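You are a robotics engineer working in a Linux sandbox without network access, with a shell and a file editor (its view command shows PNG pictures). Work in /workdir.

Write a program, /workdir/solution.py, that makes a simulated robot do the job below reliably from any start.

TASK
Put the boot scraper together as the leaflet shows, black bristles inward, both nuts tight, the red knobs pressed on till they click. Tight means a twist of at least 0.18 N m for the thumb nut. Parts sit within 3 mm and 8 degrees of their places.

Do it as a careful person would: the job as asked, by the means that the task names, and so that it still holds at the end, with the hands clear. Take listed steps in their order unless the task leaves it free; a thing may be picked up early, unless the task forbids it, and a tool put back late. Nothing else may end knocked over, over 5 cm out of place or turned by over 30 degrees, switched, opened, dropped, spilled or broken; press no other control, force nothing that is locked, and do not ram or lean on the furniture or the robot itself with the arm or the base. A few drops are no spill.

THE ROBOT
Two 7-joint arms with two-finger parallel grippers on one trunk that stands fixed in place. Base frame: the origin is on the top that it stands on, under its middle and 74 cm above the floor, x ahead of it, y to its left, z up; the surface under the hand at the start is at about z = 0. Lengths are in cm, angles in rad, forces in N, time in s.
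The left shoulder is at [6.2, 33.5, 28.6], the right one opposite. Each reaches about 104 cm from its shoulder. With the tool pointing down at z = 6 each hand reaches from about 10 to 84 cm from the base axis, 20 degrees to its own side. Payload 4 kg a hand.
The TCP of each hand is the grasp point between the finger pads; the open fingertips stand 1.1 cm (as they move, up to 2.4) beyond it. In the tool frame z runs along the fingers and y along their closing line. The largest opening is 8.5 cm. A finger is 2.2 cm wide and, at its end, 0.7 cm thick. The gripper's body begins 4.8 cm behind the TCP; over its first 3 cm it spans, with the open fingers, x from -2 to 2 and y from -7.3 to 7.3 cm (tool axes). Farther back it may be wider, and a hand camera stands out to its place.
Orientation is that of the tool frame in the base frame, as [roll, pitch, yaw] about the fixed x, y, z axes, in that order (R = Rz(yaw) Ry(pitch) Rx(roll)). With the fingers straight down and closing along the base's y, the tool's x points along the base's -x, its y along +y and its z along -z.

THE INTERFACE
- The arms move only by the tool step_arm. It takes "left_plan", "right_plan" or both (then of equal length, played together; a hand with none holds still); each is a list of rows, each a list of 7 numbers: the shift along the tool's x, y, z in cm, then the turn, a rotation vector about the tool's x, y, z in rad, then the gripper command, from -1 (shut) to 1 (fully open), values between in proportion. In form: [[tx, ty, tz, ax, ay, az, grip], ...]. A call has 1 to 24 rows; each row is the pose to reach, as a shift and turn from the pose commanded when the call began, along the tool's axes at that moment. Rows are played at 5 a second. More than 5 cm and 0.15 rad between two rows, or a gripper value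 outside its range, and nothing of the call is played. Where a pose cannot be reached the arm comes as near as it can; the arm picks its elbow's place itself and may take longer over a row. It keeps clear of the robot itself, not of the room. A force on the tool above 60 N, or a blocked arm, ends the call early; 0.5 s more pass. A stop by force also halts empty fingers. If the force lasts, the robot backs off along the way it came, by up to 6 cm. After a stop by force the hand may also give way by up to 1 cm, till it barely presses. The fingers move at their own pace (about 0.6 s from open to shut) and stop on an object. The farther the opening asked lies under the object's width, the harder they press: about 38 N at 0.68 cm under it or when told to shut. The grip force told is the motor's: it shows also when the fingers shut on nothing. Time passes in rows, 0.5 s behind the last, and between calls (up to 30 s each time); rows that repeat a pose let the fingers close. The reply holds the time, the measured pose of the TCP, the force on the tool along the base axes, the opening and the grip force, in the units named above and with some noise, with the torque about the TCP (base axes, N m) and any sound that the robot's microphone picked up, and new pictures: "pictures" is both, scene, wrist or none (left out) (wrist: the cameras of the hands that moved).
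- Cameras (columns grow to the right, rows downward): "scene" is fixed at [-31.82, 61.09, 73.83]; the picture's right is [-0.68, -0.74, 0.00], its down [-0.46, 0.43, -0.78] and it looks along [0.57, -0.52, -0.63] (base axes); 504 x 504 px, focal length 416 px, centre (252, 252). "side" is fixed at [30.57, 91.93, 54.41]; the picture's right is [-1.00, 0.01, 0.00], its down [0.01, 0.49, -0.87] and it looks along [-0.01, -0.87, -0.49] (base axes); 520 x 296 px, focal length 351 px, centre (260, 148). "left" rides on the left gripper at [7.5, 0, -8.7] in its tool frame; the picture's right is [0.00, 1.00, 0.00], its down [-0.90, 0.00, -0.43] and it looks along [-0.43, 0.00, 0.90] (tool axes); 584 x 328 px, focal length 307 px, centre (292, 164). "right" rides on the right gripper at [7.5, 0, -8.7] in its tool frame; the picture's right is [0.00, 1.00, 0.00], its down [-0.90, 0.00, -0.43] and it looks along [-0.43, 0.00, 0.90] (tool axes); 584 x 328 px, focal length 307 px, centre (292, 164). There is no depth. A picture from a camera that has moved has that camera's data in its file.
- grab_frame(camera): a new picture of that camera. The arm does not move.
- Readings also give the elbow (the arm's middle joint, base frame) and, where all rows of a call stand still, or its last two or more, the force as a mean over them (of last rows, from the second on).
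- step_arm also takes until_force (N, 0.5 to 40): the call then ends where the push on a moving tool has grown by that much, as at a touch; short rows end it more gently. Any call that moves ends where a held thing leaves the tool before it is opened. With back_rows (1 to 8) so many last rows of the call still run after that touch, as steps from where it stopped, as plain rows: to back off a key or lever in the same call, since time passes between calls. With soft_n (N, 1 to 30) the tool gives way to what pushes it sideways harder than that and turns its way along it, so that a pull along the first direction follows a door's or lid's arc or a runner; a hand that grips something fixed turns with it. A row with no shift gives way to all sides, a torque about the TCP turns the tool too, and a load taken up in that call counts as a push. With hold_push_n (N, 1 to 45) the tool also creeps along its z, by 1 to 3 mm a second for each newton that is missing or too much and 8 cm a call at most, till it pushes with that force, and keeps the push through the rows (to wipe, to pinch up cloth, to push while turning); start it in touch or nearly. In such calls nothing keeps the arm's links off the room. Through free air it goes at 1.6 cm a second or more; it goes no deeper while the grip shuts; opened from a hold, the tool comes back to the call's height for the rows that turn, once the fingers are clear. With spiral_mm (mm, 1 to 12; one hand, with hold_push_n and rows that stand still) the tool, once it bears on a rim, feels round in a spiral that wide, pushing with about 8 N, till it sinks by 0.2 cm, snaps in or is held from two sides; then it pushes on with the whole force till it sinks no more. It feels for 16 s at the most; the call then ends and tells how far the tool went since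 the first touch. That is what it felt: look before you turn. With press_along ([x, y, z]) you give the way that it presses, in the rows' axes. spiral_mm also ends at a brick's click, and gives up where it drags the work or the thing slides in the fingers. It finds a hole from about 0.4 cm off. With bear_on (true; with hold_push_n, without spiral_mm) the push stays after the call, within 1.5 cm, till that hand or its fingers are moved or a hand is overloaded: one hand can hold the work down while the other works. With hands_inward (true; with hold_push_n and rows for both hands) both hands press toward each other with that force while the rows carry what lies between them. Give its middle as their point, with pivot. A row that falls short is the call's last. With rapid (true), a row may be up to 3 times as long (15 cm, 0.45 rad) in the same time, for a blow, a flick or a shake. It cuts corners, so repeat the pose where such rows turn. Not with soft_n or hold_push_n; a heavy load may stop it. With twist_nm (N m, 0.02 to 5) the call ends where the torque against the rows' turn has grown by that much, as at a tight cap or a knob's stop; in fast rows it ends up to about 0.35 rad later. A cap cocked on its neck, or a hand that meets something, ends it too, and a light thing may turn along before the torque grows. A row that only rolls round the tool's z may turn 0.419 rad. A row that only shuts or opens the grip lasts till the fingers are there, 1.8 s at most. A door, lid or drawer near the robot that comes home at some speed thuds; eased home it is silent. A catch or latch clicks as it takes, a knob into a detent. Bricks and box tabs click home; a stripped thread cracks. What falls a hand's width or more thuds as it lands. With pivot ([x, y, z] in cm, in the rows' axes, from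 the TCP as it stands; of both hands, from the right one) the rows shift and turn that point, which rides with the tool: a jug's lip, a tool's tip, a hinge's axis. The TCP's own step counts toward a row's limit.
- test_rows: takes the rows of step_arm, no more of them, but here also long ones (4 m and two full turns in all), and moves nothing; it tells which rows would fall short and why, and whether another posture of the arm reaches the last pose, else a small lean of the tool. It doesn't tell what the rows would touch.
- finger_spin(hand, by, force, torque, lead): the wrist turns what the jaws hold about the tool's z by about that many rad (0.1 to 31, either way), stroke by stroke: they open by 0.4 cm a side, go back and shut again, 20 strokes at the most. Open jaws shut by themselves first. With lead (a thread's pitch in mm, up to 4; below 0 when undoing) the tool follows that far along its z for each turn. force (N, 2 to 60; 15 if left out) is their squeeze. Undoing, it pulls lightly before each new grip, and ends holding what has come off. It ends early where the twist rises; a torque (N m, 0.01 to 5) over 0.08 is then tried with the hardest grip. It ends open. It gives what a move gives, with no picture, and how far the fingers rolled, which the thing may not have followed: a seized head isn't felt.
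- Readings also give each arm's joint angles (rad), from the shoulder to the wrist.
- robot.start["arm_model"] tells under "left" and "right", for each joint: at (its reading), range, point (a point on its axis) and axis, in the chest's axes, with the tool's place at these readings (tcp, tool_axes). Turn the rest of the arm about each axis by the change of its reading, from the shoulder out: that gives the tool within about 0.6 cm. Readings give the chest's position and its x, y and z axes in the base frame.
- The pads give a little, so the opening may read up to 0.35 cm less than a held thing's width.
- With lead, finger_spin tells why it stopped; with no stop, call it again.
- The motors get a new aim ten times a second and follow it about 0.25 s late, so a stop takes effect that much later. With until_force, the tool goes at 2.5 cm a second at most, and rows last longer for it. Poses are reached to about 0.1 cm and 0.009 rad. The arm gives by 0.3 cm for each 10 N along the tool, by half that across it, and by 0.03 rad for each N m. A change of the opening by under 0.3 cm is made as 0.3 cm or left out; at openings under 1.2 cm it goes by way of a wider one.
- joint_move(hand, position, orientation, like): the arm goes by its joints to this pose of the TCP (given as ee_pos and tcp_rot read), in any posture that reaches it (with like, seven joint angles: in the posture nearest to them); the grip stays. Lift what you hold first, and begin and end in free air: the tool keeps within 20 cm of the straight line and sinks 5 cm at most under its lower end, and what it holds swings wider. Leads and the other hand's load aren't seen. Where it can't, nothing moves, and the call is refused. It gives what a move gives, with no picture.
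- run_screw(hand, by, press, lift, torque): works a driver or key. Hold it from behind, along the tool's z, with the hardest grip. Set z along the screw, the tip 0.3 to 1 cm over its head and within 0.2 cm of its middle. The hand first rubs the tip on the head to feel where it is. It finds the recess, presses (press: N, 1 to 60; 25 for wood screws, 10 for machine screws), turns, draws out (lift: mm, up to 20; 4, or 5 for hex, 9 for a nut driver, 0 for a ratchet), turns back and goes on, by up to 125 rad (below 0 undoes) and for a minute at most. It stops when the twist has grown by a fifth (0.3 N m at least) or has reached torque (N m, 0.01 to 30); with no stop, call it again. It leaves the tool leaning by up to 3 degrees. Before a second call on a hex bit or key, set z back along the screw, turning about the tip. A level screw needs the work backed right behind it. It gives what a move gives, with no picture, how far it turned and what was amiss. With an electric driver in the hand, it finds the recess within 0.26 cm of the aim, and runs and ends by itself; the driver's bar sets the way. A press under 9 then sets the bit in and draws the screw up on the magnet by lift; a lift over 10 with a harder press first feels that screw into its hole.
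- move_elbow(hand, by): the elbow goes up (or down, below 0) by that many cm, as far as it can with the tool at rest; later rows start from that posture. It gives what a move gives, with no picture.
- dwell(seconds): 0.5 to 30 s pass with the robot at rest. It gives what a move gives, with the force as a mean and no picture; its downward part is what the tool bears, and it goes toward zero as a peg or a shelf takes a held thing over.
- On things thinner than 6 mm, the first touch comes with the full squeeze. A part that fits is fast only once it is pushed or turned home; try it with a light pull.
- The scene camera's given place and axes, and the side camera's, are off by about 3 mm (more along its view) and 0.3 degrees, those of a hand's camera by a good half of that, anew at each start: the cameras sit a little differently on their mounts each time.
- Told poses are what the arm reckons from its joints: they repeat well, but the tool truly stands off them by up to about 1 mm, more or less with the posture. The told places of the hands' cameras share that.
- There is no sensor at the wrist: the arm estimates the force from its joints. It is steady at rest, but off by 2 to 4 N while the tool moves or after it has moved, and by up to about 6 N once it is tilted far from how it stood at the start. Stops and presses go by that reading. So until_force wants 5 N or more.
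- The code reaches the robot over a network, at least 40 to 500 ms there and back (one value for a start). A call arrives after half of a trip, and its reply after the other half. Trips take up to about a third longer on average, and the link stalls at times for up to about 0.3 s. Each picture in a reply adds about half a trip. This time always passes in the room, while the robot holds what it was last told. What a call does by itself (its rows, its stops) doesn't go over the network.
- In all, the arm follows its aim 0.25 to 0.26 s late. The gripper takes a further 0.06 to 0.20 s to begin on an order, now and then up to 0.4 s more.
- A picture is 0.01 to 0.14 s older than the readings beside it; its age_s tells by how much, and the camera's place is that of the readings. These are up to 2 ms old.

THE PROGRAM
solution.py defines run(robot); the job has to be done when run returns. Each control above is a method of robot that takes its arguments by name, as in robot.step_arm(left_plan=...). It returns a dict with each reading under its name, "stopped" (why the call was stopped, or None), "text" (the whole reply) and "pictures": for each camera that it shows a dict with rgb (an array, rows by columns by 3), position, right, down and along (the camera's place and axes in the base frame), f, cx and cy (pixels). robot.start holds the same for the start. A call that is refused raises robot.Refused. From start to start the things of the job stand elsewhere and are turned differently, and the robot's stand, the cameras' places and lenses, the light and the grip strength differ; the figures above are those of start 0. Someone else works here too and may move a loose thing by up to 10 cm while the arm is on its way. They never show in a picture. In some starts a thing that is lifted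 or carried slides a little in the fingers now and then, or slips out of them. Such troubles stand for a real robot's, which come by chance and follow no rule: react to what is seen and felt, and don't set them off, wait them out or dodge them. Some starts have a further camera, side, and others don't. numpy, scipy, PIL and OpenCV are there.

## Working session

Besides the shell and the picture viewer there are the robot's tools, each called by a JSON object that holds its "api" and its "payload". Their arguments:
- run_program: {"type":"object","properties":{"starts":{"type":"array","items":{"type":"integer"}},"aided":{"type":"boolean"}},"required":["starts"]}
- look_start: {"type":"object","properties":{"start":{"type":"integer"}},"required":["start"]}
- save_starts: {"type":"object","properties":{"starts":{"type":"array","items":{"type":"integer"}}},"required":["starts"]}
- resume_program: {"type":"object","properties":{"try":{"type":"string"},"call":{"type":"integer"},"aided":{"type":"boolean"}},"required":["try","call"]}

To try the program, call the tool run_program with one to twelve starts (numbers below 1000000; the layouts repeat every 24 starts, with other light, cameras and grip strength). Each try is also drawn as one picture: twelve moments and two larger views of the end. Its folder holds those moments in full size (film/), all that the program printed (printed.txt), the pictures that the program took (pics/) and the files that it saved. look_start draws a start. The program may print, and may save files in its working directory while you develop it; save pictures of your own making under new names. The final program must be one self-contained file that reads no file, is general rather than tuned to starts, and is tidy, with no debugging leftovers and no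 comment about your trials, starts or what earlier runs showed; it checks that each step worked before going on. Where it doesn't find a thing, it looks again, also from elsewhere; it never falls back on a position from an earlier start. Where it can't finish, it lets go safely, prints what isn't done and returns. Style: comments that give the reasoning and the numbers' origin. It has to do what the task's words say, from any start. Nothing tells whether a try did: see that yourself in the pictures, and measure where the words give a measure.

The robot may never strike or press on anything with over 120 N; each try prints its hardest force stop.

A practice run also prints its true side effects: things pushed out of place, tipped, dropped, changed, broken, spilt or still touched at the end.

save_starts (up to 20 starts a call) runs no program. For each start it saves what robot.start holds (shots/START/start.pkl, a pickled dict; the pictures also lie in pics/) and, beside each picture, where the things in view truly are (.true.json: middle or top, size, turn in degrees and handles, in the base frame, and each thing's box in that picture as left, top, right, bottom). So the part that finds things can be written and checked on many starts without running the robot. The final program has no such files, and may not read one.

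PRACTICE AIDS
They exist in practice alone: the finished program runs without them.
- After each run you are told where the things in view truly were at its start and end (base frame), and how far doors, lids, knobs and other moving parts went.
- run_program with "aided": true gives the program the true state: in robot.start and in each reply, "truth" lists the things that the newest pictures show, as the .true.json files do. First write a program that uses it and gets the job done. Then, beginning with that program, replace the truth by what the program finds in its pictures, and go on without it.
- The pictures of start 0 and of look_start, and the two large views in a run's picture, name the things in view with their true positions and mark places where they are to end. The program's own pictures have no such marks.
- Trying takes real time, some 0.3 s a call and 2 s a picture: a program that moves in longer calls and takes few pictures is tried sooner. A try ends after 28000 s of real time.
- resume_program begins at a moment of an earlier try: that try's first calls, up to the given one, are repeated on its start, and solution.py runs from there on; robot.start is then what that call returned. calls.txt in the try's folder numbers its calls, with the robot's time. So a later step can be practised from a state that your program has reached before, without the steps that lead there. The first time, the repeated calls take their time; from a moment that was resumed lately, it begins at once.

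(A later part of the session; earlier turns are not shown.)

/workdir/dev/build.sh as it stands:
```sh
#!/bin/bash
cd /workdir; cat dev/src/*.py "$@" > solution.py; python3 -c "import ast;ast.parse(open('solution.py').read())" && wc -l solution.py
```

View /workdir/runs/031_start495/film.png

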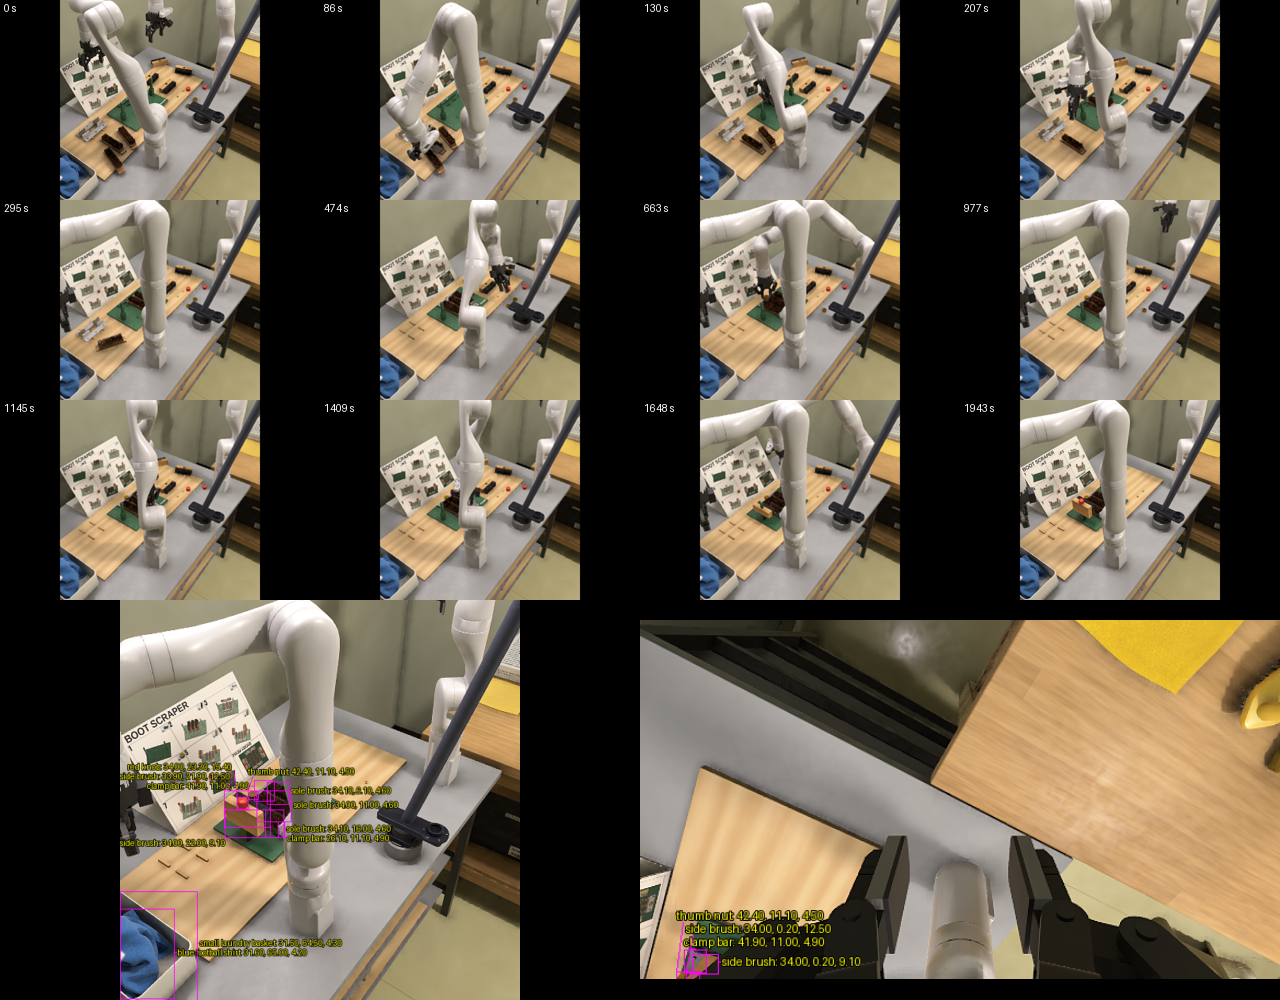

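```bash
cd /workdir; cat dev/src/00_head.py dev/src/30_models.py dev/src/40_arms.py
```

```text
"""Puts the boot scraper together as its leaflet shows.

Order: three sole brushes, two clamp bars, two thumb nuts, two lower and two
upper side brushes, two red knobs.

Every thing is a model of boxes and cylinders. The same models are matched to
the hand cameras' pictures, to find the things, and tested against the arms, to
plan grasps and paths. Each part is looked at before it is taken, in the hand,
and on its seat. A part that lies badly is first put down the right way up.

Lengths are in cm, forces in N, angles in rad; a pose is a 4 x 4 matrix.
"""
import contextlib
import functools
import heapq
import itertools
import re

import cv2
import numpy as np
from scipy import ndimage
from scipy.spatial.transform import Rotation


# ----------------------------------------------------------------- models
# All sizes were measured in close pictures from the hand cameras.

# The scraper's frame: origin on the table under the plate's middle, x along the
# sole brushes and toward the leaflet, y along the line of the two posts.
BOARD_X, BOARD_Y, BOARD_TOP = 17.0, 44.0, 1.2
PLATE_X, PLATE_Y, PLATE_TOP = 10.4, 14.4, 2.4
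LEDGE_TOP, STUD_X, STUD_TOP, PIN_Y = 3.4, 8.4, 5.2, 5.5
SOLE_PITCH, SOLE_END = 5.0, 7.43
POST_Y, PEDESTAL_TOP, POST_TOP, TIP_TOP = 12.2, 7.4, 14.3, 15.4


def scraper_base():
    solids = [box(GREEN, PLATE_X, PLATE_Y, (BOARD_TOP, PLATE_TOP))]
    for s in SIGNS:
        solids += [box(GREEN, (s * 7.55, s * 9.27), 7.0, (PLATE_TOP, LEDGE_TOP)),
                   peg(STEEL, 0.3, s * STUD_X, 0, LEDGE_TOP, STUD_TOP),
                   box(GREEN, 1.08, 1.08, (PLATE_TOP, PEDESTAL_TOP)).at(shift(0, s * POST_Y, 0)),
                   box(GREEN, 0.59, 0.59, (PEDESTAL_TOP, POST_TOP)).at(shift(0, s * POST_Y, 0)),
                   peg(STEEL, 0.37, 0, s * POST_Y, POST_TOP, TIP_TOP)]
        for t in SIGNS:
            solids.append(peg(STEEL, 0.29, s * STUD_X, t * PIN_Y, LEDGE_TOP, 4.1))
            solids += [box(GREEN, (s * 4.5, s * 5.9), (y + t * 1.66, y + t * 2.0), (PLATE_TOP, 3.05))
                       for y in (-SOLE_PITCH, 0, SOLE_PITCH)]
    return union(solids)


BASE = scraper_base()
# The board bears two pairs of rails for the bars and two pegs for the nuts.
BOARD = union([box(PLANK, BOARD_X, BOARD_Y, (-1, BOARD_TOP))]
              + [box(WOOD, x, (y - 0.36, y + 0.36), (BOARD_TOP, 2.0))
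                 for x in ((3.4, 7.9), (9.5, 14.0)) for y in (23.5, 30.5)]
              + [peg(WOOD, radius, -12.5, y, BOARD_TOP, top)
                 for radius, top in ((0.6, 1.5), (0.2, 2.4)) for y in (-21, -27)])
WALL_X = 38.0
TABLE_TOP = box(TABLE, (-60, WALL_X), 90, (-4, 0))
# Keep-out zones of the work station: the leaflet, an A-frame 42 wide whose front
# rises 26.5 over 14.5 from the board's edge; the wall behind it; and the laundry
# basket, 13 high, beyond the board's left end.
LEAFLET = (box(OTHER, (0, 30.4), 21.2, (-3, 0)).at(shift(17.4, 0, 0) @ turn(Y, -61 * DEG))
           + box(OTHER, (31.5, WALL_X), 21.2, (0, 26.5)))
STATION = (LEAFLET + box(OTHER, (WALL_X, WALL_X + 20), 150, (-4, 150))
           + box(OTHER, (-18, 13), (45, 64), (0, 13)))

# Each part's long axis is its x, and z is up when it sits on the scraper.
SOLE_SHAPE = (box(WOOD, SOLE_END, 1.58, (0, 0.95)) + box(WOOD, 6.17, 1.58, (0.95, 1.9))
              + box(BROWN, 5.7, 1.28, (1.9, 4.36)))
BAR_SHAPE = (box(STEEL, 7.0, (-1.0, 1.9), (0, 0.29))
             + union(box(STEEL, (s * 2.82, s * 7.0), (1.56, 1.9), (0.29, 3.0)) for s in SIGNS)
             + union(peg(HOLE, 0.33, x, 0, -0.005, 0.295) for x in (-PIN_Y, 0, PIN_Y)))
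NUT_SHAPE = (peg(BRASS, 1.31, 0, 0, 0.58, 1.6) + peg(BRASS, 0.75, 0, 0, 0, 0.58)
             + peg(HOLE, 0.3, 0, 0, -0.005, 1.605))
SIDE_SHAPE = (box(WOOD, 5.49, 1.3, 1.68) + box(BLACK, 5.1, (1.3, 3.85), 1.3)
              + box(HOLE, 0.65, 0.65, 1.685))
KNOB_SHAPE = (peg(RED, 1.28, 0, 0, 0, 1.76) + peg(RED, 0.87, 0, 0, 1.76, 2.09)
              + peg(HOLE, 0.42, 0, 0, -0.005, 1.1))

# The robot's own fixed parts, in its base frame: the mast with its foot and
# bracket, and the two arms' columns.
MAST = (peg(ROBOT, 4.7, 0, 0, 0, 5) + peg(ROBOT, 3.8, 0, 0, 5, 9)
        + box(ROBOT, (-12, 8.2), 2.7, (8.5, 12)) + rod(ROBOT, 1.8, (0, 0, 10), (-20, 0, 90)))
SHOULDERS = {'left': np.array([6.0, 33.0, 28.58]), 'right': np.array([6.0, -33.0, 28.58])}
COLUMNS = union(peg(ROBOT, 4.7, x, y, 0, 22) + peg(ROBOT, 6.0, x, y, 22, z + 4.6)
                for x, y, z in SHOULDERS.values())
# The robot keeps the fingers' linkage farther off these than their size asks, as test_rows tells.
SELF_GUARD = peg(ROBOT, 5.4, 0, 0, 4.5, 10) + union(peg(ROBOT, 6.4, x, y, 5, 15) for x, y, _ in SHOULDERS.values())

# The gripper, in the tool frame.
OPEN, PAD_LENGTH, PAD_HALF = 8.5, 3.75, 1.1
CAMERA = frame((-0.43, 0, 0.903), Y, (7.51, 0, -8.675))
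WRIST_BODY = (peg(ROBOT, 3.9, 0, 0, -26, -10) + box(ROBOT, (-5.5, -3), 1.7, (-12, -8.2))
              + box(ROBOT, (3.7, 9.8), 1.8, (-12.5, -8.2))
              + box(ROBOT, (3.7, 8), 4.5, (-16.5, -13.5)))


def fingertip(gap):
    """How far the tips stand beyond the TCP: each finger swings on a 5.7 cm link."""
    return 1.08 + 0.95 * (np.sqrt(5.715 ** 2 - (gap / 2 - 0.49) ** 2) - 4.3)


def fingers(gap):
    """The palm and, for each side, pad, finger, knuckle, inner and outer link."""
    def link(half_width, start, end):
        start, end = np.r_[0, start], np.r_[0, end]
        return box(ROBOT, half_width, 0.65, (0, length(end - start))).at(frame(end - start, X, start))

    tip, y = fingertip(gap), gap / 2
    solids = [box(ROBOT, 2.0, 3.8, (-10, -6.5)), box(ROBOT, 1.5, 2.0, (-6.5, -4.8))]
    for s in SIGNS:
        solids += [box(ROBOT, PAD_HALF, (s * y, s * (y + 0.7)), (tip - PAD_LENGTH, tip)),
                   box(ROBOT, 0.8, (s * (y + 0.7), s * (y + 1.35)), (tip - 4.5, tip - 0.6)),
                   box(ROBOT, 1.4, (s * y, s * (y + 2.9)), (tip - 5.6, tip - 4.45)),
                   link(1.8, (s * (y + 0.7), tip - 4.7), (s * 1.3, -8.5)),
                   link(1.5, (s * (y + 2.4), tip - 4.9), (s * (5.75 + 0.09 * gap), -6.9 - 0.3 * gap))]
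    return union(solids)


@functools.lru_cache(None)
def gripper_balls(gap):
    """Points and radii that stand for the gripper in clearance tests.

    They lie densely on the fingertips, which work among thin pins. Elsewhere
    they are sparse and have a radius to make up for it.
    """
    shape = fingers(gap)
    at_tip = shape.poses[:, 2, 3] > fingertip(gap) - 3
    clouds = shape[at_tip].surface(0.75), shape[~at_tip].surface(1.6), WRIST_BODY.surface(3.0)
    radii = np.repeat([0, 0.1, 0.5], [len(cloud) for cloud in clouds])
    return np.concatenate(clouds), radii


# ------------------------------------------------------------------- arms
# Each arm is a shoulder, an elbow and a wrist joined by straight links. Lengths,
# ranges and the joints' senses are those of the robot's arm model.

UPPER_ARM, FOREARM, HAND = 42.08, 31.43, 30.95
JOINT_LOW = np.array([-3.054, -2.199, -3.054, 0.035, -3.054, -2.042, -3.054])
JOINT_HIGH = np.array([3.054, 2.199, 3.054, 2.531, 3.054, 2.042, 3.054])
JOINT_SENSE = {'left': np.array([-1, 1, 1, 1, 1, 1, 1]), 'right': np.array([1, 1, -1, 1, -1, 1, -1])}
SWIVELS = np.linspace(-1.2, 1.2, 13)  # the elbow's turn about the shoulder-wrist line; 0 is up
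LINK_RADIUS, WRIST_RADIUS = 4.8, 5.5
ROW_SHIFT, ROW_TURN, ROWS = 4.0, 0.13, 24  # a little under the limits of step_arm
ROOM = 1.5  # kept free round the arm in joint moves, which are fast and don't stop at a touch
SWAY = 7.0  # in straight moves the arm picks its elbow's place itself, up to so far from the plan


class Setback(Exception):
    """A step went wrong, and may be tried again after a new look."""


class NoWay(Setback):
    """No clear path leads there; nothing has been disturbed."""


class Slipped(Setback):
    """The held part has left the fingers."""


def forward(side, posture):
    """Elbow, wrist and tool pose for joint angles (one set or several)."""
    q = np.moveaxis(np.asarray(posture) * JOINT_SENSE[side], -1, 0)
    upper = turn(Z, q[0]) @ turn(Y, q[1]) @ turn(Z, q[2])
    fore = upper @ turn(Y, q[3])
    tool = fore @ turn(Z, q[4]) @ turn(Y, q[5]) @ turn(Z, q[6] + np.pi)
    elbow = SHOULDERS[side] + UPPER_ARM * upper[..., :3, 2]
    wrist = elbow + FOREARM * fore[..., :3, 2]
    tool[..., :3, 3] = wrist + HAND * tool[..., :3, 2]
    return elbow, wrist, tool


def ball_joint(matrix):
    """Both sets of z-y-z angles that give these rotations."""
    first = np.arctan2(matrix[..., 1, 2], matrix[..., 0, 2])
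    bend = np.arccos(np.clip(matrix[..., 2, 2], -1, 1))
    last = np.arctan2(matrix[..., 2, 1], -matrix[..., 2, 0])
    return (np.stack([first, bend, last], -1),
            np.stack([first - np.copysign(np.pi, first), -bend, last - np.copysign(np.pi, last)], -1))


def postures(side, tools):
    """For each tool pose, all postures that reach it and how awkward each is.

    Like all costs in planning, the awkwardness is the joint travel in rad that is
    worth avoiding it. It is infinite out of reach. Column k is the same family of
    postures for every pose, so it follows the arm along a short path.
    """
    reach = tools[:, :3, 3] - HAND * tools[:, :3, 2] - SHOULDERS[side]
    span, line = length(reach)[:, None, None], unit(reach)[:, None]
    cosine = (span ** 2 + UPPER_ARM ** 2 - FOREARM ** 2) / (2 * span * UPPER_ARM)
    up = unit(Z - line * line[..., 2:])
    out = np.cos(SWIVELS)[:, None] * up + np.sin(SWIVELS)[:, None] * np.cross(line, up)
    upper = np.minimum(cosine, 1) * line + np.sqrt(np.maximum(1 - cosine ** 2, 0)) * out
    fore = unit(reach[:, None] - UPPER_ARM * upper)
    hinge = np.cross(out, line)
    upper_axes = np.stack([np.cross(hinge, upper), hinge, upper], -1)
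    fore_axes = np.stack([np.cross(hinge, fore), hinge, fore], -1)
    wrist_axes = np.swapaxes(fore_axes, -1, -2) @ (tools[:, None, :3, :3] * [-1, -1, 1])
    bend = angle_between(upper, fore)[..., None]
    q = np.concatenate([np.concatenate([shoulder, bend, wrist], -1)
                        for shoulder in ball_joint(upper_axes) for wrist in ball_joint(wrist_axes)], 1)
    q *= JOINT_SENSE[side]
    room = np.minimum(q - JOINT_LOW, JOINT_HIGH - q)
    cost = (2 * np.tile(SWIVELS, 4) ** 2 + 12 * np.sum(np.maximum(0.45 - room, 0) ** 2, -1)
            + 0.3 * (q[..., 2] ** 2 + q[..., 4] ** 2))
    # The real links have small offsets, so stay 0.07 rad inside the ranges, and keep the elbow bent.
    return q, np.where((room.min(-1) > 0.07) & (q[..., 3] > 0.25), cost, np.inf)


def drawn_in(side, toward, roll):
    """The posture with the upper arm upright, the forearm level and pointing toward
    a place, and the hand hanging 40 cm over the table: above all that stands there."""
    x, y, _ = toward - SHOULDERS[side]
    return np.r_[np.array([np.arctan2(y, x), 0, 0, np.pi / 2, 0, np.pi / 2]) * JOINT_SENSE[side][:6], roll]


def effort(start, end):
    """The cost of a joint move: a fixed part, and the angle of its busiest joint."""
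    return 1.0 + np.abs(end - start).max(-1)


def joint_path(start, end):
    """Postures 0.04 rad apart, which is 3 cm at the tool at the most."""
    return np.linspace(start, end, 3 + int(np.abs(end - start).max() / 0.04))


def along_line(start, end, count):
    """So many poses, evenly from one pose to another, both included."""
    part = np.linspace(0, 1, count)
    poses = start @ turn(rotation_vector(inverse(start) @ end), part)
    poses[:, :3, 3] = start[:3, 3] + part[:, None] * (end - start)[:3, 3]
    return poses


class Arm:
    """One arm: its last readings, its clearances and its moves."""

    def __init__(self, body, side):
        self.body, self.side = body, side
        self.opening = OPEN   # as commanded; `gap` is as measured
        self.part = None      # the part that it holds,
        self.hold = None      # the tool's pose in that part's frame,
        self.first_hold = None  # the same as it was taken, or after it last slid,
        self.width = None     # and the gap that was read as the fingers shut on it
        self.mount = np.eye(4)  # the hand camera's true place, seen from its told place
        self.rest = None      # the posture in which it waits for the other arm
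        self.trail = []       # the postures that its joint moves have set out from since then
        self.read(body.robot.start)

    def read(self, reply):
        self.tool = shift(*reply[self.side + '_ee_pos'])
        self.tool[:3, :3] = Rotation.from_euler('xyz', reply[self.side + '_tcp_rot']).as_matrix()
        self.posture = np.array(reply[self.side + '_joint angles'], float)
        self.twist = reply[self.side + '_moment'][2]  # the torque on the tool about the vertical
        self.gap = float(np.clip(reply[self.side + '_finger_gap'], 0, OPEN))

    @property
    def other(self):
        return next(arm for arm in self.body.arms if arm is not self)

    @property
    def grip(self):
        return self.opening / OPEN * 2 - 1

    @property
    def is_resting(self):
        elbows, wrists, tools = forward(self.side, [self.posture, self.rest])
        return length(np.diff([elbows, wrists, tools[:, :3, 3]], axis=1)).max() < 4

    def reluctance(self, place):
        """The cost of using this arm there: it may be far off, and the other must make way."""
        return 0.12 * length(place - SHOULDERS[self.side]) + (0 if self.other.is_resting else 3)

    def shape(self, posture=None):
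        """The arm as an obstacle, as it stands or in another posture."""
        elbow, wrist, tool = forward(self.side, self.posture if posture is None else posture)
        if posture is None:
            tool = self.tool
        joints = [SHOULDERS[self.side], elbow, wrist, apply(tool, -26 * Z)]
        links = [rod(ROBOT, WRIST_RADIUS, a - 4 * unit(b - a), b + 4 * unit(b - a))
                 for a, b in zip(joints, joints[1:])]
        return union(links) + (fingers(self.gap) + WRIST_BODY).at(tool)

    def tool_path(self, path):
        """The tool's poses along a path; where it starts here, the model's error is faded out."""
        tools = forward(self.side, path)[2]
        if np.array_equal(path[0], self.posture):
            tools[:, :3, 3] += np.linspace(1, 0, len(path))[:, None] * (self.tool - tools[0])[:3, 3]
        return tools

    def link_clearance(self, path, obstacles, sway=0.0):
        """The least gap between the links and the obstacles, in these postures, if the elbow may sway."""
        elbow, wrist, _ = forward(self.side, path)
        # The first 15 cm of the upper arm are left out: they touch the arm's own column.
        upper, fore = spaced(0.4, 1, 0.1), spaced(0.85, 0, 0.13)
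        points = ([SHOULDERS[self.side] + t * (elbow - SHOULDERS[self.side]) for t in upper]
                  + [wrist + t * (elbow - wrist) for t in fore])
        radii = np.r_[LINK_RADIUS + sway * np.r_[upper, fore[:-1]], WRIST_RADIUS]
        return obstacles.clearance(np.stack(points, -2), radii)

    def has_elbow_room(self, obstacles):
        return self.link_clearance(self.posture[None], obstacles) >= ROOM

    def hand_clearance(self, tools, obstacles):
        """The least gap of gripper and load in these tool poses."""
        points, radii = gripper_balls(round(self.gap, 1))
        if self.part:
            load = apply(inverse(self.hold), self.part.kind.points[::2])
            points, radii = np.r_[points, load], np.r_[radii, np.zeros(len(load))]
        return min(obstacles.clearance(apply(tools[i:i + 4], points), radii) for i in range(0, len(tools), 4))

    def clearance(self, path, obstacles):
        """The least gap of links, gripper and load along a path of postures."""
        return min(self.link_clearance(path, obstacles), self.hand_clearance(self.tool_path(path), obstacles))

    def postures_near(self, posture, tools):
        """For each tool pose, the posture in it that is most like this one, or None."""
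        options, costs = postures(self.side, tools)
        costs = costs + 6 * effort(posture, options)
        return [q[cost.argmin()] if np.isfinite(cost.min()) else None for q, cost in zip(options, costs)]

    def way_out(self, posture, obstacles):
        """The straight move, upward or back along the fingers, that gives a crowded hand ROOM.
        Returned are the posture at its end and the least gap on the way."""
        tool = self.tool_path(posture[None])[0]
        if self.hand_clearance(tool[None], obstacles) >= ROOM:
            return posture, ROOM
        back, ways = -tool[:3, 2], [(-np.inf, posture, -np.inf)]
        for direction in (Z, back, Z + back, *(2 * Z + aside for aside in apply(turn(Z, circle(6)), X))):
            tools, least = np.array([shift(*unit(direction) * d) for d in range(1, 21)]) @ tool, ROOM
            for count, (pose, option) in enumerate(zip(tools, self.postures_near(posture, tools))):
                if option is None or np.abs(option - posture).max() > 1:
                    break
                gap = self.hand_clearance(pose[None], obstacles)
                least = min(least, gap)
                if gap >= ROOM:
                    ways.append((20 * min(least, 0.6) - count, option, least))
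                    break
        return max(ways, key=lambda way: way[0])[1:]

    def waypoints(self, end, shifts):
        """Postures near an end of a route: with the tool so shifted, and drawn in as at rest."""
        tools = np.array([shift(*offset) for offset in shifts]) @ self.tool_path(end[None])
        near = [posture for posture in self.postures_near(end, tools) if posture is not None]
        return near + [drawn_in(self.side, forward(self.side, end)[1], end[6])]

    def route(self, goal, obstacles, refused):
        """The quickest clear chain of joint moves to a posture, or None.

        Besides going straight, the arm may rise before it sets off, come down from above, or
        draw itself in and swing round. At a pinch it steps aside, or goes back the way it came.
        """
        nodes = [self.posture, goal]
        nodes += [posture for end in nodes for posture in self.waypoints(end, np.outer((5, 12, 22, 32), Z))]
        usual, aside = len(nodes), apply(turn(Z, circle(6)), (8, 0, 4))
        nodes += [posture for end in nodes[:2] for posture in self.waypoints(end, aside)] + [self.rest] + self.trail
        first_gap = min(ROOM, self.clearance(self.posture[None], obstacles))

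        def is_clear(i, j):
            """An arm that is still short of room has 0.2 rad in which to gain it."""
            path = joint_path(nodes[i], nodes[j])
            early = min(5, len(path) - 1) if i == 0 else 0
            return (not any(np.abs(path - middle).max(1).min() < 0.15 for middle in refused)
                    and self.clearance(path[:early + 1], obstacles) >= first_gap - 0.3
                    and self.clearance(path[early:], obstacles) >= ROOM - 0.3)

        def price(i, j):
            """A load is best carried a short way, and low."""
            places = forward(self.side, joint_path(nodes[i], nodes[j]))[2][:, :3, 3]
            carried = length(np.diff(places, axis=0)).sum() if self.part else 0
            return effort(nodes[i], nodes[j]) + 0.05 * carried + 5 * (j >= usual)

        # A* search; a move is only checked once it is the most promising one.
        queue, reached = [(0.0, 0.0, [0])], set()
        while queue:
            _, cost, chain = heapq.heappop(queue)
            last = chain[-1]
            if last in reached or (last != 0 and not is_clear(chain[-2], last)):
                continue
            if last == 1:
                return [step for i, j in zip(chain, chain[1:]) for step in self.legs(nodes[i], nodes[j])]
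            reached.add(last)
            for i in set(range(len(nodes))) - reached:
                spent = cost + price(last, i)
                heapq.heappush(queue, (spent + (i != 1) * effort(nodes[i], goal), spent, chain + [i]))
        return None

    def legs(self, start, end):
        """A joint move, halved till joint_move takes it as it is: it won't stray
        20 cm from the straight line, nor sink 5 cm under its ends."""
        places = forward(self.side, joint_path(start, end))[2][:, :3, 3]
        stray = length(places[:, None] - np.linspace(places[0], places[-1], 20)).min(1).max()
        if stray < 15 and places[:, 2].min() > places[[0, -1], 2].min() - 3:
            return [end]
        return self.legs(start, (start + end) / 2) + self.legs((start + end) / 2, end)

    def extend_trail(self):
        """Notes the present posture, and forgets any loop that has led back to it."""
        before = itertools.takewhile(lambda posture: np.abs(posture - self.posture).max() > 0.1, self.trail)
        self.trail = [] if self.is_resting else [*before, self.posture]

    def swing(self, posture, obstacles):
        """Goes to a posture by joint moves through free air."""
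        refused = []
        while len(refused) < 4 and (chain := self.route(posture, obstacles, refused)):
            try:
                for step in chain:
                    self.extend_trail()
                    tool = forward(self.side, step)[2]
                    reply = self.body.call(
                        'joint_move', hand=self.side, position=tool[:3, 3].tolist(), like=step.tolist(),
                        orientation=Rotation.from_matrix(tool[:3, :3]).as_euler('xyz').tolist())
                    self.check_load()
                    if reply['stopped']:
                        raise Setback('the arm was stopped on its way: ' + reply['stopped'])
                return
            except NoWay:
                refused.append((self.posture + step) / 2)
        raise NoWay('no clear way for the %s arm' % self.side)

    def travel(self, posture, obstacles):
        """Goes to a posture. Where an end is crowded, the hand leaves it or comes to it
        straight and slowly, ready to stop at a touch."""
        def creep(goal):
            if self.slide(forward(self.side, goal)[2], until_force=15):
                raise Setback('the %s hand met something on its way' % self.side)

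        entry, gap = self.way_out(posture, obstacles)
        if gap < 0.1:
            raise NoWay('no room for the %s hand' % self.side)
        departure = self.way_out(self.posture, obstacles)[0]
        if departure is not self.posture:
            creep(departure)
        self.swing(entry, obstacles)
        if entry is not posture:
            creep(posture)

    def check_load(self):
        if self.part:
            self.part.pose = self.tool @ inverse(self.hold)
            if self.gap < max(self.width - 1.0, self.width / 3):
                part, self.part = self.part, None
                part.is_lost = True
                raise Slipped('a %s slipped from the fingers' % part.kind.name)

    def rows(self, poses):
        """Rows of step_arm for these tool poses."""
        steps = inverse(self.tool) @ np.array(poses)
        return np.c_[steps[:, :3, 3], rotation_vector(steps), np.full(len(steps), self.grip)].round(5).tolist()

    def play(self, rows, **options):
        """One call of step_arm; tells why it stopped, if it did."""
        reply = self.body.call('step_arm', **{self.side + '_plan': rows}, **options)
        self.check_load()
        if 'blocked' in (reply['stopped'] or ''):
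            raise Setback('the %s arm was blocked' % self.side)
        return reply['stopped']

    def stay(self, count, **options):
        """So many rows without a move, for the fingers or for a push."""
        return self.play(self.rows([self.tool] * count), **options)

    def roll_to(self, goal, **options):
        """Only rolls about the tool's z, to the roll of a pose; tells why it stopped, if it did.
        The elbow swings along, the more so the faster; at one pace both ways it doesn't wander off."""
        angles = spaced(0, rotation_vector(inverse(self.tool) @ goal)[2] or 0.001, 0.15)[1:]
        return self.play([[0, 0, 0, 0, 0, float(angle), self.grip] for angle in angles], **options)

    def slide(self, goal, step=ROW_SHIFT, **options):
        """Goes straight to a tool pose; tells why it stopped, if it did."""
        while True:
            rows = max(length((goal - self.tool)[:3, 3]) / step,
                       length(rotation_vector(inverse(self.tool) @ goal)) / ROW_TURN)
            poses = along_line(self.tool, goal, int(rows) + 2)[1:]
            stopped = self.play(self.rows(poses[:ROWS]), **options)
            if stopped or len(poses) <= ROWS:
                return stopped
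            if length((poses[ROWS - 1] - self.tool)[:3, 3]) > 2:
                raise Setback('the %s arm fell short' % self.side)

    def can_slide(self, *goals):
        reply = self.body.robot.test_rows(**{self.side + '_plan': self.rows(goals)})
        return 'fall short' not in reply['text']

    def open_to(self, opening):
        self.opening = float(np.clip(opening, 0, OPEN))
        self.stay(2)

    def let_go(self, opening):
        self.part = None
        self.open_to(opening)


class Body:
    """The robot: both arms, kept up to date with every reply."""

    def __init__(self, robot):
        self.robot = robot
        self.reply = robot.start
        self.arms = [Arm(self, side) for side in SHOULDERS]
        self.clicks = 0  # how many have been heard

    def call(self, name, **arguments):
        try:
            self.reply = getattr(self.robot, name)(**arguments)
        except self.robot.Refused as refusal:
            raise NoWay('the robot refused a move (%s)' % refusal) from None
        self.clicks += bool(re.search('heard:.*(snap|click)', self.reply['text']))
        for arm in self.arms:
            arm.read(self.reply)
        return self.reply
```

```bash
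cd /workdir; cat dev/src/60_parts.py; dev/build.sh; python3 tmp/unused.py; python3 -m pyflakes solution.py 2>&1 | head; grep -n -i -E "start [0-9]|trial|debug|earlier run|truth|open\(" solution.py | head
```

```text
# ------------------------------------------------------------------ parts

GRID_STEP = 0.8
FINE = (0.4, 0.3, 0.2, 0.15)  # how far each round of a fine fit looks for edges


def spread_axes():
    """26 attitudes whose z axes cover the sphere, at most 28 degrees from any direction."""
    return [frame(z, X, (0, 0, 0)) for z in itertools.product((-1, 0, 1), repeat=3) if any(z)]


def mean_over(image, weights):
    """The weighted mean of each cell's surroundings."""
    return cv2.filter2D(image.astype(np.float32), -1, weights / np.abs(weights).sum(), borderType=cv2.BORDER_CONSTANT)


class Kind:
    """What is known of one kind of part, in its own frame."""

    def __init__(self, name, shape, key, count, twins, is_round=False, smooth=()):
        self.name, self.shape, self.count, self.is_round = name, shape, count, is_round
        self.key = shape[key:key + 1]  # the solid whose paint tells the part from all else
        self.paint = shape.paints[key]
        self.twins = np.array(twins)   # the turns that leave it as it is
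        self.outline = Outline(shape, 0.25 if is_round else 0.5, smooth)
        self.points = shape[shape.paints != HOLE].surface(0.6)
        rolls = [turn(Z, end) @ turn(X, roll) for end in circle(3 - len(twins)) for roll in circle(4)]
        self.attitudes = spread_axes() if is_round else rolls

    def middle(self, pose):
        return apply(pose, self.outline.middle)

    def nearest_twin(self, pose, other):
        """Of the poses that look like this one, the one that is turned most like another."""
        if self.is_round:
            return frame(pose[:3, 2], other[:3, 0], pose[:3, 3])
        twins = pose @ self.twins
        return twins[length(rotation_vector(inverse(other) @ twins)).argmin()]

    def turned_over(self, pose):
        """A round part the other way up, with its body where it was. The two look much alike."""
        return pose @ self.key.poses[0] @ HALF_Y @ inverse(self.key.poses[0])

    def apart(self, pose, other):
        """The distance and the angle between two poses of the part."""
        pose = self.nearest_twin(pose, other)
        return length(self.middle(pose) - self.middle(other)), length(rotation_vector(inverse(other) @ pose))

    def is_at(self, pose, place):
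        """Whether a pose is within the task's 3 mm and 8 degrees of a place. The round parts
        sit on pins, which keep them upright; their tilt shows too poorly to ask as much.
        Nothing can sit deeper than its seat, so 2 mm of that are put down to the cameras."""
        depth = (self.middle(place) - self.middle(pose))[2]
        distance, angle = self.apart(raised(pose, np.clip(depth, 0, 0.2)), place)
        return distance < 0.3 and angle < (15 if self.is_round else 6) * DEG

    def evidence(self, pose, sight):
        """How much better a picture is explained with the part there than without.

        Colours count per 25 px of area and edges per 3 px of length. Of the edges
        that should show, a third are matched by chance. Holes count once more, against
        the paint round them: they are small, but they tell which way up a part is.
        """
        pixels, paint, area = sight.cover(self.shape.at(pose))
        expected, found = self.outline.support(pose, sight)
        holes = sight.view.odds(HOLE, self.shape.paints[0], pixels[paint == HOLE]).clip(-0.5)
        return (sight.odds(paint, pixels).sum() + 3 * holes.sum()) * area / 25 + (found - expected / 3) / 3

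    def key_odds(self, pose, sight):
        """The odds for the key paint, per pixel that should have it."""
        pixels, paint, _ = sight.cover(self.shape.at(pose))
        return sight.key_odds(self.paint, pixels[paint == self.paint])

    def shows(self, pose, sights):
        """Whether the part is there, going by the share of its edges that show and by its
        key paint. Small parts, with their knurls and glare, show fewer edges."""
        odds = np.concatenate([self.key_odds(pose, sight) for sight in sights])
        return len(odds) > 40 and self.outline.share(pose, sights) + odds.mean() / 10 > (0.5 if self.is_round else 0.7)

    def is_gone(self, pose, sight):
        """Whether a picture that should show the key paint well shows next to none of it."""
        odds = self.key_odds(pose, sight)
        return len(odds) > 200 and np.percentile(odds, 85) < -1

    def rested(self, pose, supports):
        """The pose raised or lowered by the gap between the part and what is next to it."""
        return shift(0, 0, -supports.clearance(apply(pose, self.points))) @ pose

    def fit(self, pose, sights, supports, reaches, tilt=0.5):
        """Fits a part at rest, which touches its support and tilts by about so much more."""
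        for reach in reaches:
            prior = belief(self.rested(pose, supports), (3, 3, 0.03 + reach / 8), (tilt, tilt, 0.5))
            pose = self.outline.fit(pose, sights, [reach], prior)
        return pose

    def ranked(self, poses, sights):
        """Pairs of evidence and pose, the best first."""
        return sorted(((sum(self.evidence(pose, sight) for sight in sights), pose) for pose in poses),
                      key=lambda result: -result[0])

    def refit(self, expected, sights):
        """The best pose, from two sides or more, of a part that may be higher or lower than expected, or askew."""
        twists = [np.r_[rise * Z, 0, 0, 0] for rise in (-0.5, 0, 0.5, 1.0)]
        twists += [np.r_[rise * Z, 0.12 * s * axis] for rise in (0, 0.5) for s in SIGNS for axis in (X, Y)]
        guesses = [twisted(expected, twist, self.middle(expected)) for twist in twists]
        if self.is_round:
            guesses += [self.turned_over(pose) for pose in guesses[:4]]
        return self.ranked((self.outline.fit(pose, sights, FINE, belief(pose, (0.3,) * 3, (0.1,) * 3))
                            for pose in guesses), sights)[0]

    def polish(self, pose, sights, supports):
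        """Further fits of a long part. Its edges run side by side, and one is easily taken for the
        next, so they start from places round it, and from the tilts of a part on the board's edge."""
        axes = flattened(pose, self.middle(pose))
        along, across = levelled(pose)[:3, :2].T
        shifts = [0 * X] + [s * d for s in SIGNS for d in (0.6 * along, 1.2 * along, 0.5 * across)]
        level = self.ranked((self.fit(shift(*d) @ axes, sights, supports, FINE, 0.001) for d in shifts), sights)
        guesses = [pose] + [twisted(pose, np.r_[0, 0, 0, s * tilt * axis], self.middle(pose))
                            for tilt in (0.12, 0.24) for s in SIGNS for axis in (along, across)]
        tilted = self.ranked((self.fit(self.rested(guess, supports), sights, supports, (0.7, *FINE))
                              for guess in guesses), sights)
        if len(sights) > 1:
            tilted.append(self.refit(pose, sights))
        # More freedom always fits a little better, so a tilt has to earn 1 % more.
        return level + [(0.99 * evidence, pose) for evidence, pose in tilted]

    def identify(self, seed, sights, supports):
        """The pose near a seed that the pictures bear out best, and its lead in evidence
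        over the best pose that lies another way up."""
        supports = supports.near(seed[:3, 3], 14)
        guesses = [self.rested(self.rested(seed @ attitude @ shift(*-self.key.poses[0, :3, 3]), supports), supports)
                   for attitude in self.attitudes]
        if self.is_round:
            results = self.ranked((self.fit(pose, sights, supports, (0.8, 0.5, 0.3)) for pose in guesses), sights)
            guesses = []
            for _, pose in results:
                if all(self.apart(pose, other)[1] > 0.3 for other in guesses):
                    guesses.append(pose)
            guesses = [self.fit(pose, sights, supports, FINE) for pose in guesses[:5]]
            guesses += [self.fit(self.turned_over(pose), sights, supports, FINE) for pose in guesses]
            results = self.ranked(guesses, sights)
            # On a pin it stands plumb, and seems to float or to be sunk in.
            plumb = self.refit(shift(*self.middle(results[0][1]) - self.outline.middle), sights)
            results = sorted(results + [(0.99 * plumb[0], plumb[1])], key=lambda result: -result[0])
        else:
            # Held level at first, the fit can't be led astray by bristles.
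            results = self.ranked((self.fit(pose, sights, supports, (1.5, 1.0, 0.6, 0.4), 0.001)
                                   for pose in guesses), sights)
            for _ in range(3):
                evidence, best = results[0]
                results = sorted(results + self.polish(best, sights, supports), key=lambda result: -result[0])
                if results[0][0] - evidence < 0.02 * abs(evidence):
                    break
        evidence, best = results[0]
        rivals = [e for e, pose in results if self.apart(pose, best)[1] > 0.6]
        return best, evidence - max(rivals + [0])

    def seeds(self, sights, ground, grid):
        """Places and headings at which the key paint shows, the likeliest first.

        The grid is a block of points (height, x, y), GRID_STEP apart along x and y.
        """
        points, total, seen = grid.reshape(-1, 3), 0, 0
        for sight in sights:
            pixels, depth = sight.view.project(points)
            shows = sight.unhidden(pixels, depth)
            total += shows * np.maximum(sight.key_odds(self.paint, pixels), -1.5)
            seen += shows
        odds = (total / (seen + 0.3)).reshape(grid.shape[:3])
        headings = circle(1 if self.is_round else 36)[:18]
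        cells = GRID_STEP * np.moveaxis(np.mgrid[-13:14, -13:14], 0, -1)
        merit = []
        for heading in headings:
            inside = self.key.halves[0, :2] - 0.3 - np.abs(cells @ turn(Z, heading)[:2, :2])
            kernel, border = np.clip(inside / GRID_STEP + 0.2, 0, 1).prod(-1), np.abs(inside.min(-1) + 2.5) < 0.8
            # A part's paint ends at its border, unlike that of the floor or of a shadow.
            merit.append([mean_over(layer, kernel) - np.maximum(mean_over(layer, border), 0) for layer in odds])
        merit = np.array(merit)
        while merit.max() > 0.1:
            heading, *cell = np.unravel_index(merit.argmax(), merit.shape)
            seed = shift(*grid[tuple(cell)]) @ turn(Z, headings[heading])
            seed[:3, :3] = ground[:3, :3] @ seed[:3, :3]
            yield seed
            near = np.abs(apply(inverse(seed), grid[0].reshape(-1, 3))[:, :2]) < self.key.halves[0, :2] + 1.2
            merit[:, :, near.all(1).reshape(grid.shape[1:3])] = 0


SAME, HALF_Z, HALF_Y = np.eye(4), turn(Z, np.pi), turn(Y, np.pi)
SOLE = Kind('sole brush', SOLE_SHAPE, 2, 3, [SAME, HALF_Z], smooth=[2])
BAR = Kind('clamp bar', BAR_SHAPE, 0, 2, [SAME])
NUT = Kind('thumb nut', NUT_SHAPE, 0, 2, [SAME], is_round=True)
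SIDE = Kind('side brush', SIDE_SHAPE, 1, 4, [SAME, HALF_Y], smooth=[1])
KNOB = Kind('red knob', KNOB_SHAPE, 0, 2, [SAME], is_round=True, smooth=[1])
KINDS = SOLE, SIDE, BAR, KNOB, NUT
2310 solution.py
unused ['run']
python3.13: No module named pyflakes
```

```bash
cd /workdir; dev/build.sh; md5sum solution.py; tail -5 solution.py; cp solution.py tmp/final_candidate_1.py; ls runs | tail -3
```

```text
2310 solution.py
de52882d9cf2f22bf0cae0d6027116c3  solution.py
            job.scene.park(arm)
        except Setback as setback:
            print("The %s arm isn't parked: %s." % (arm.side, setback))
    left = [name for name, _, _ in job.steps_left()]
    print('Not done: %s.' % ', '.join(left) if left else 'The boot scraper is put together.')
029_start502
030_start499
031_start495
```

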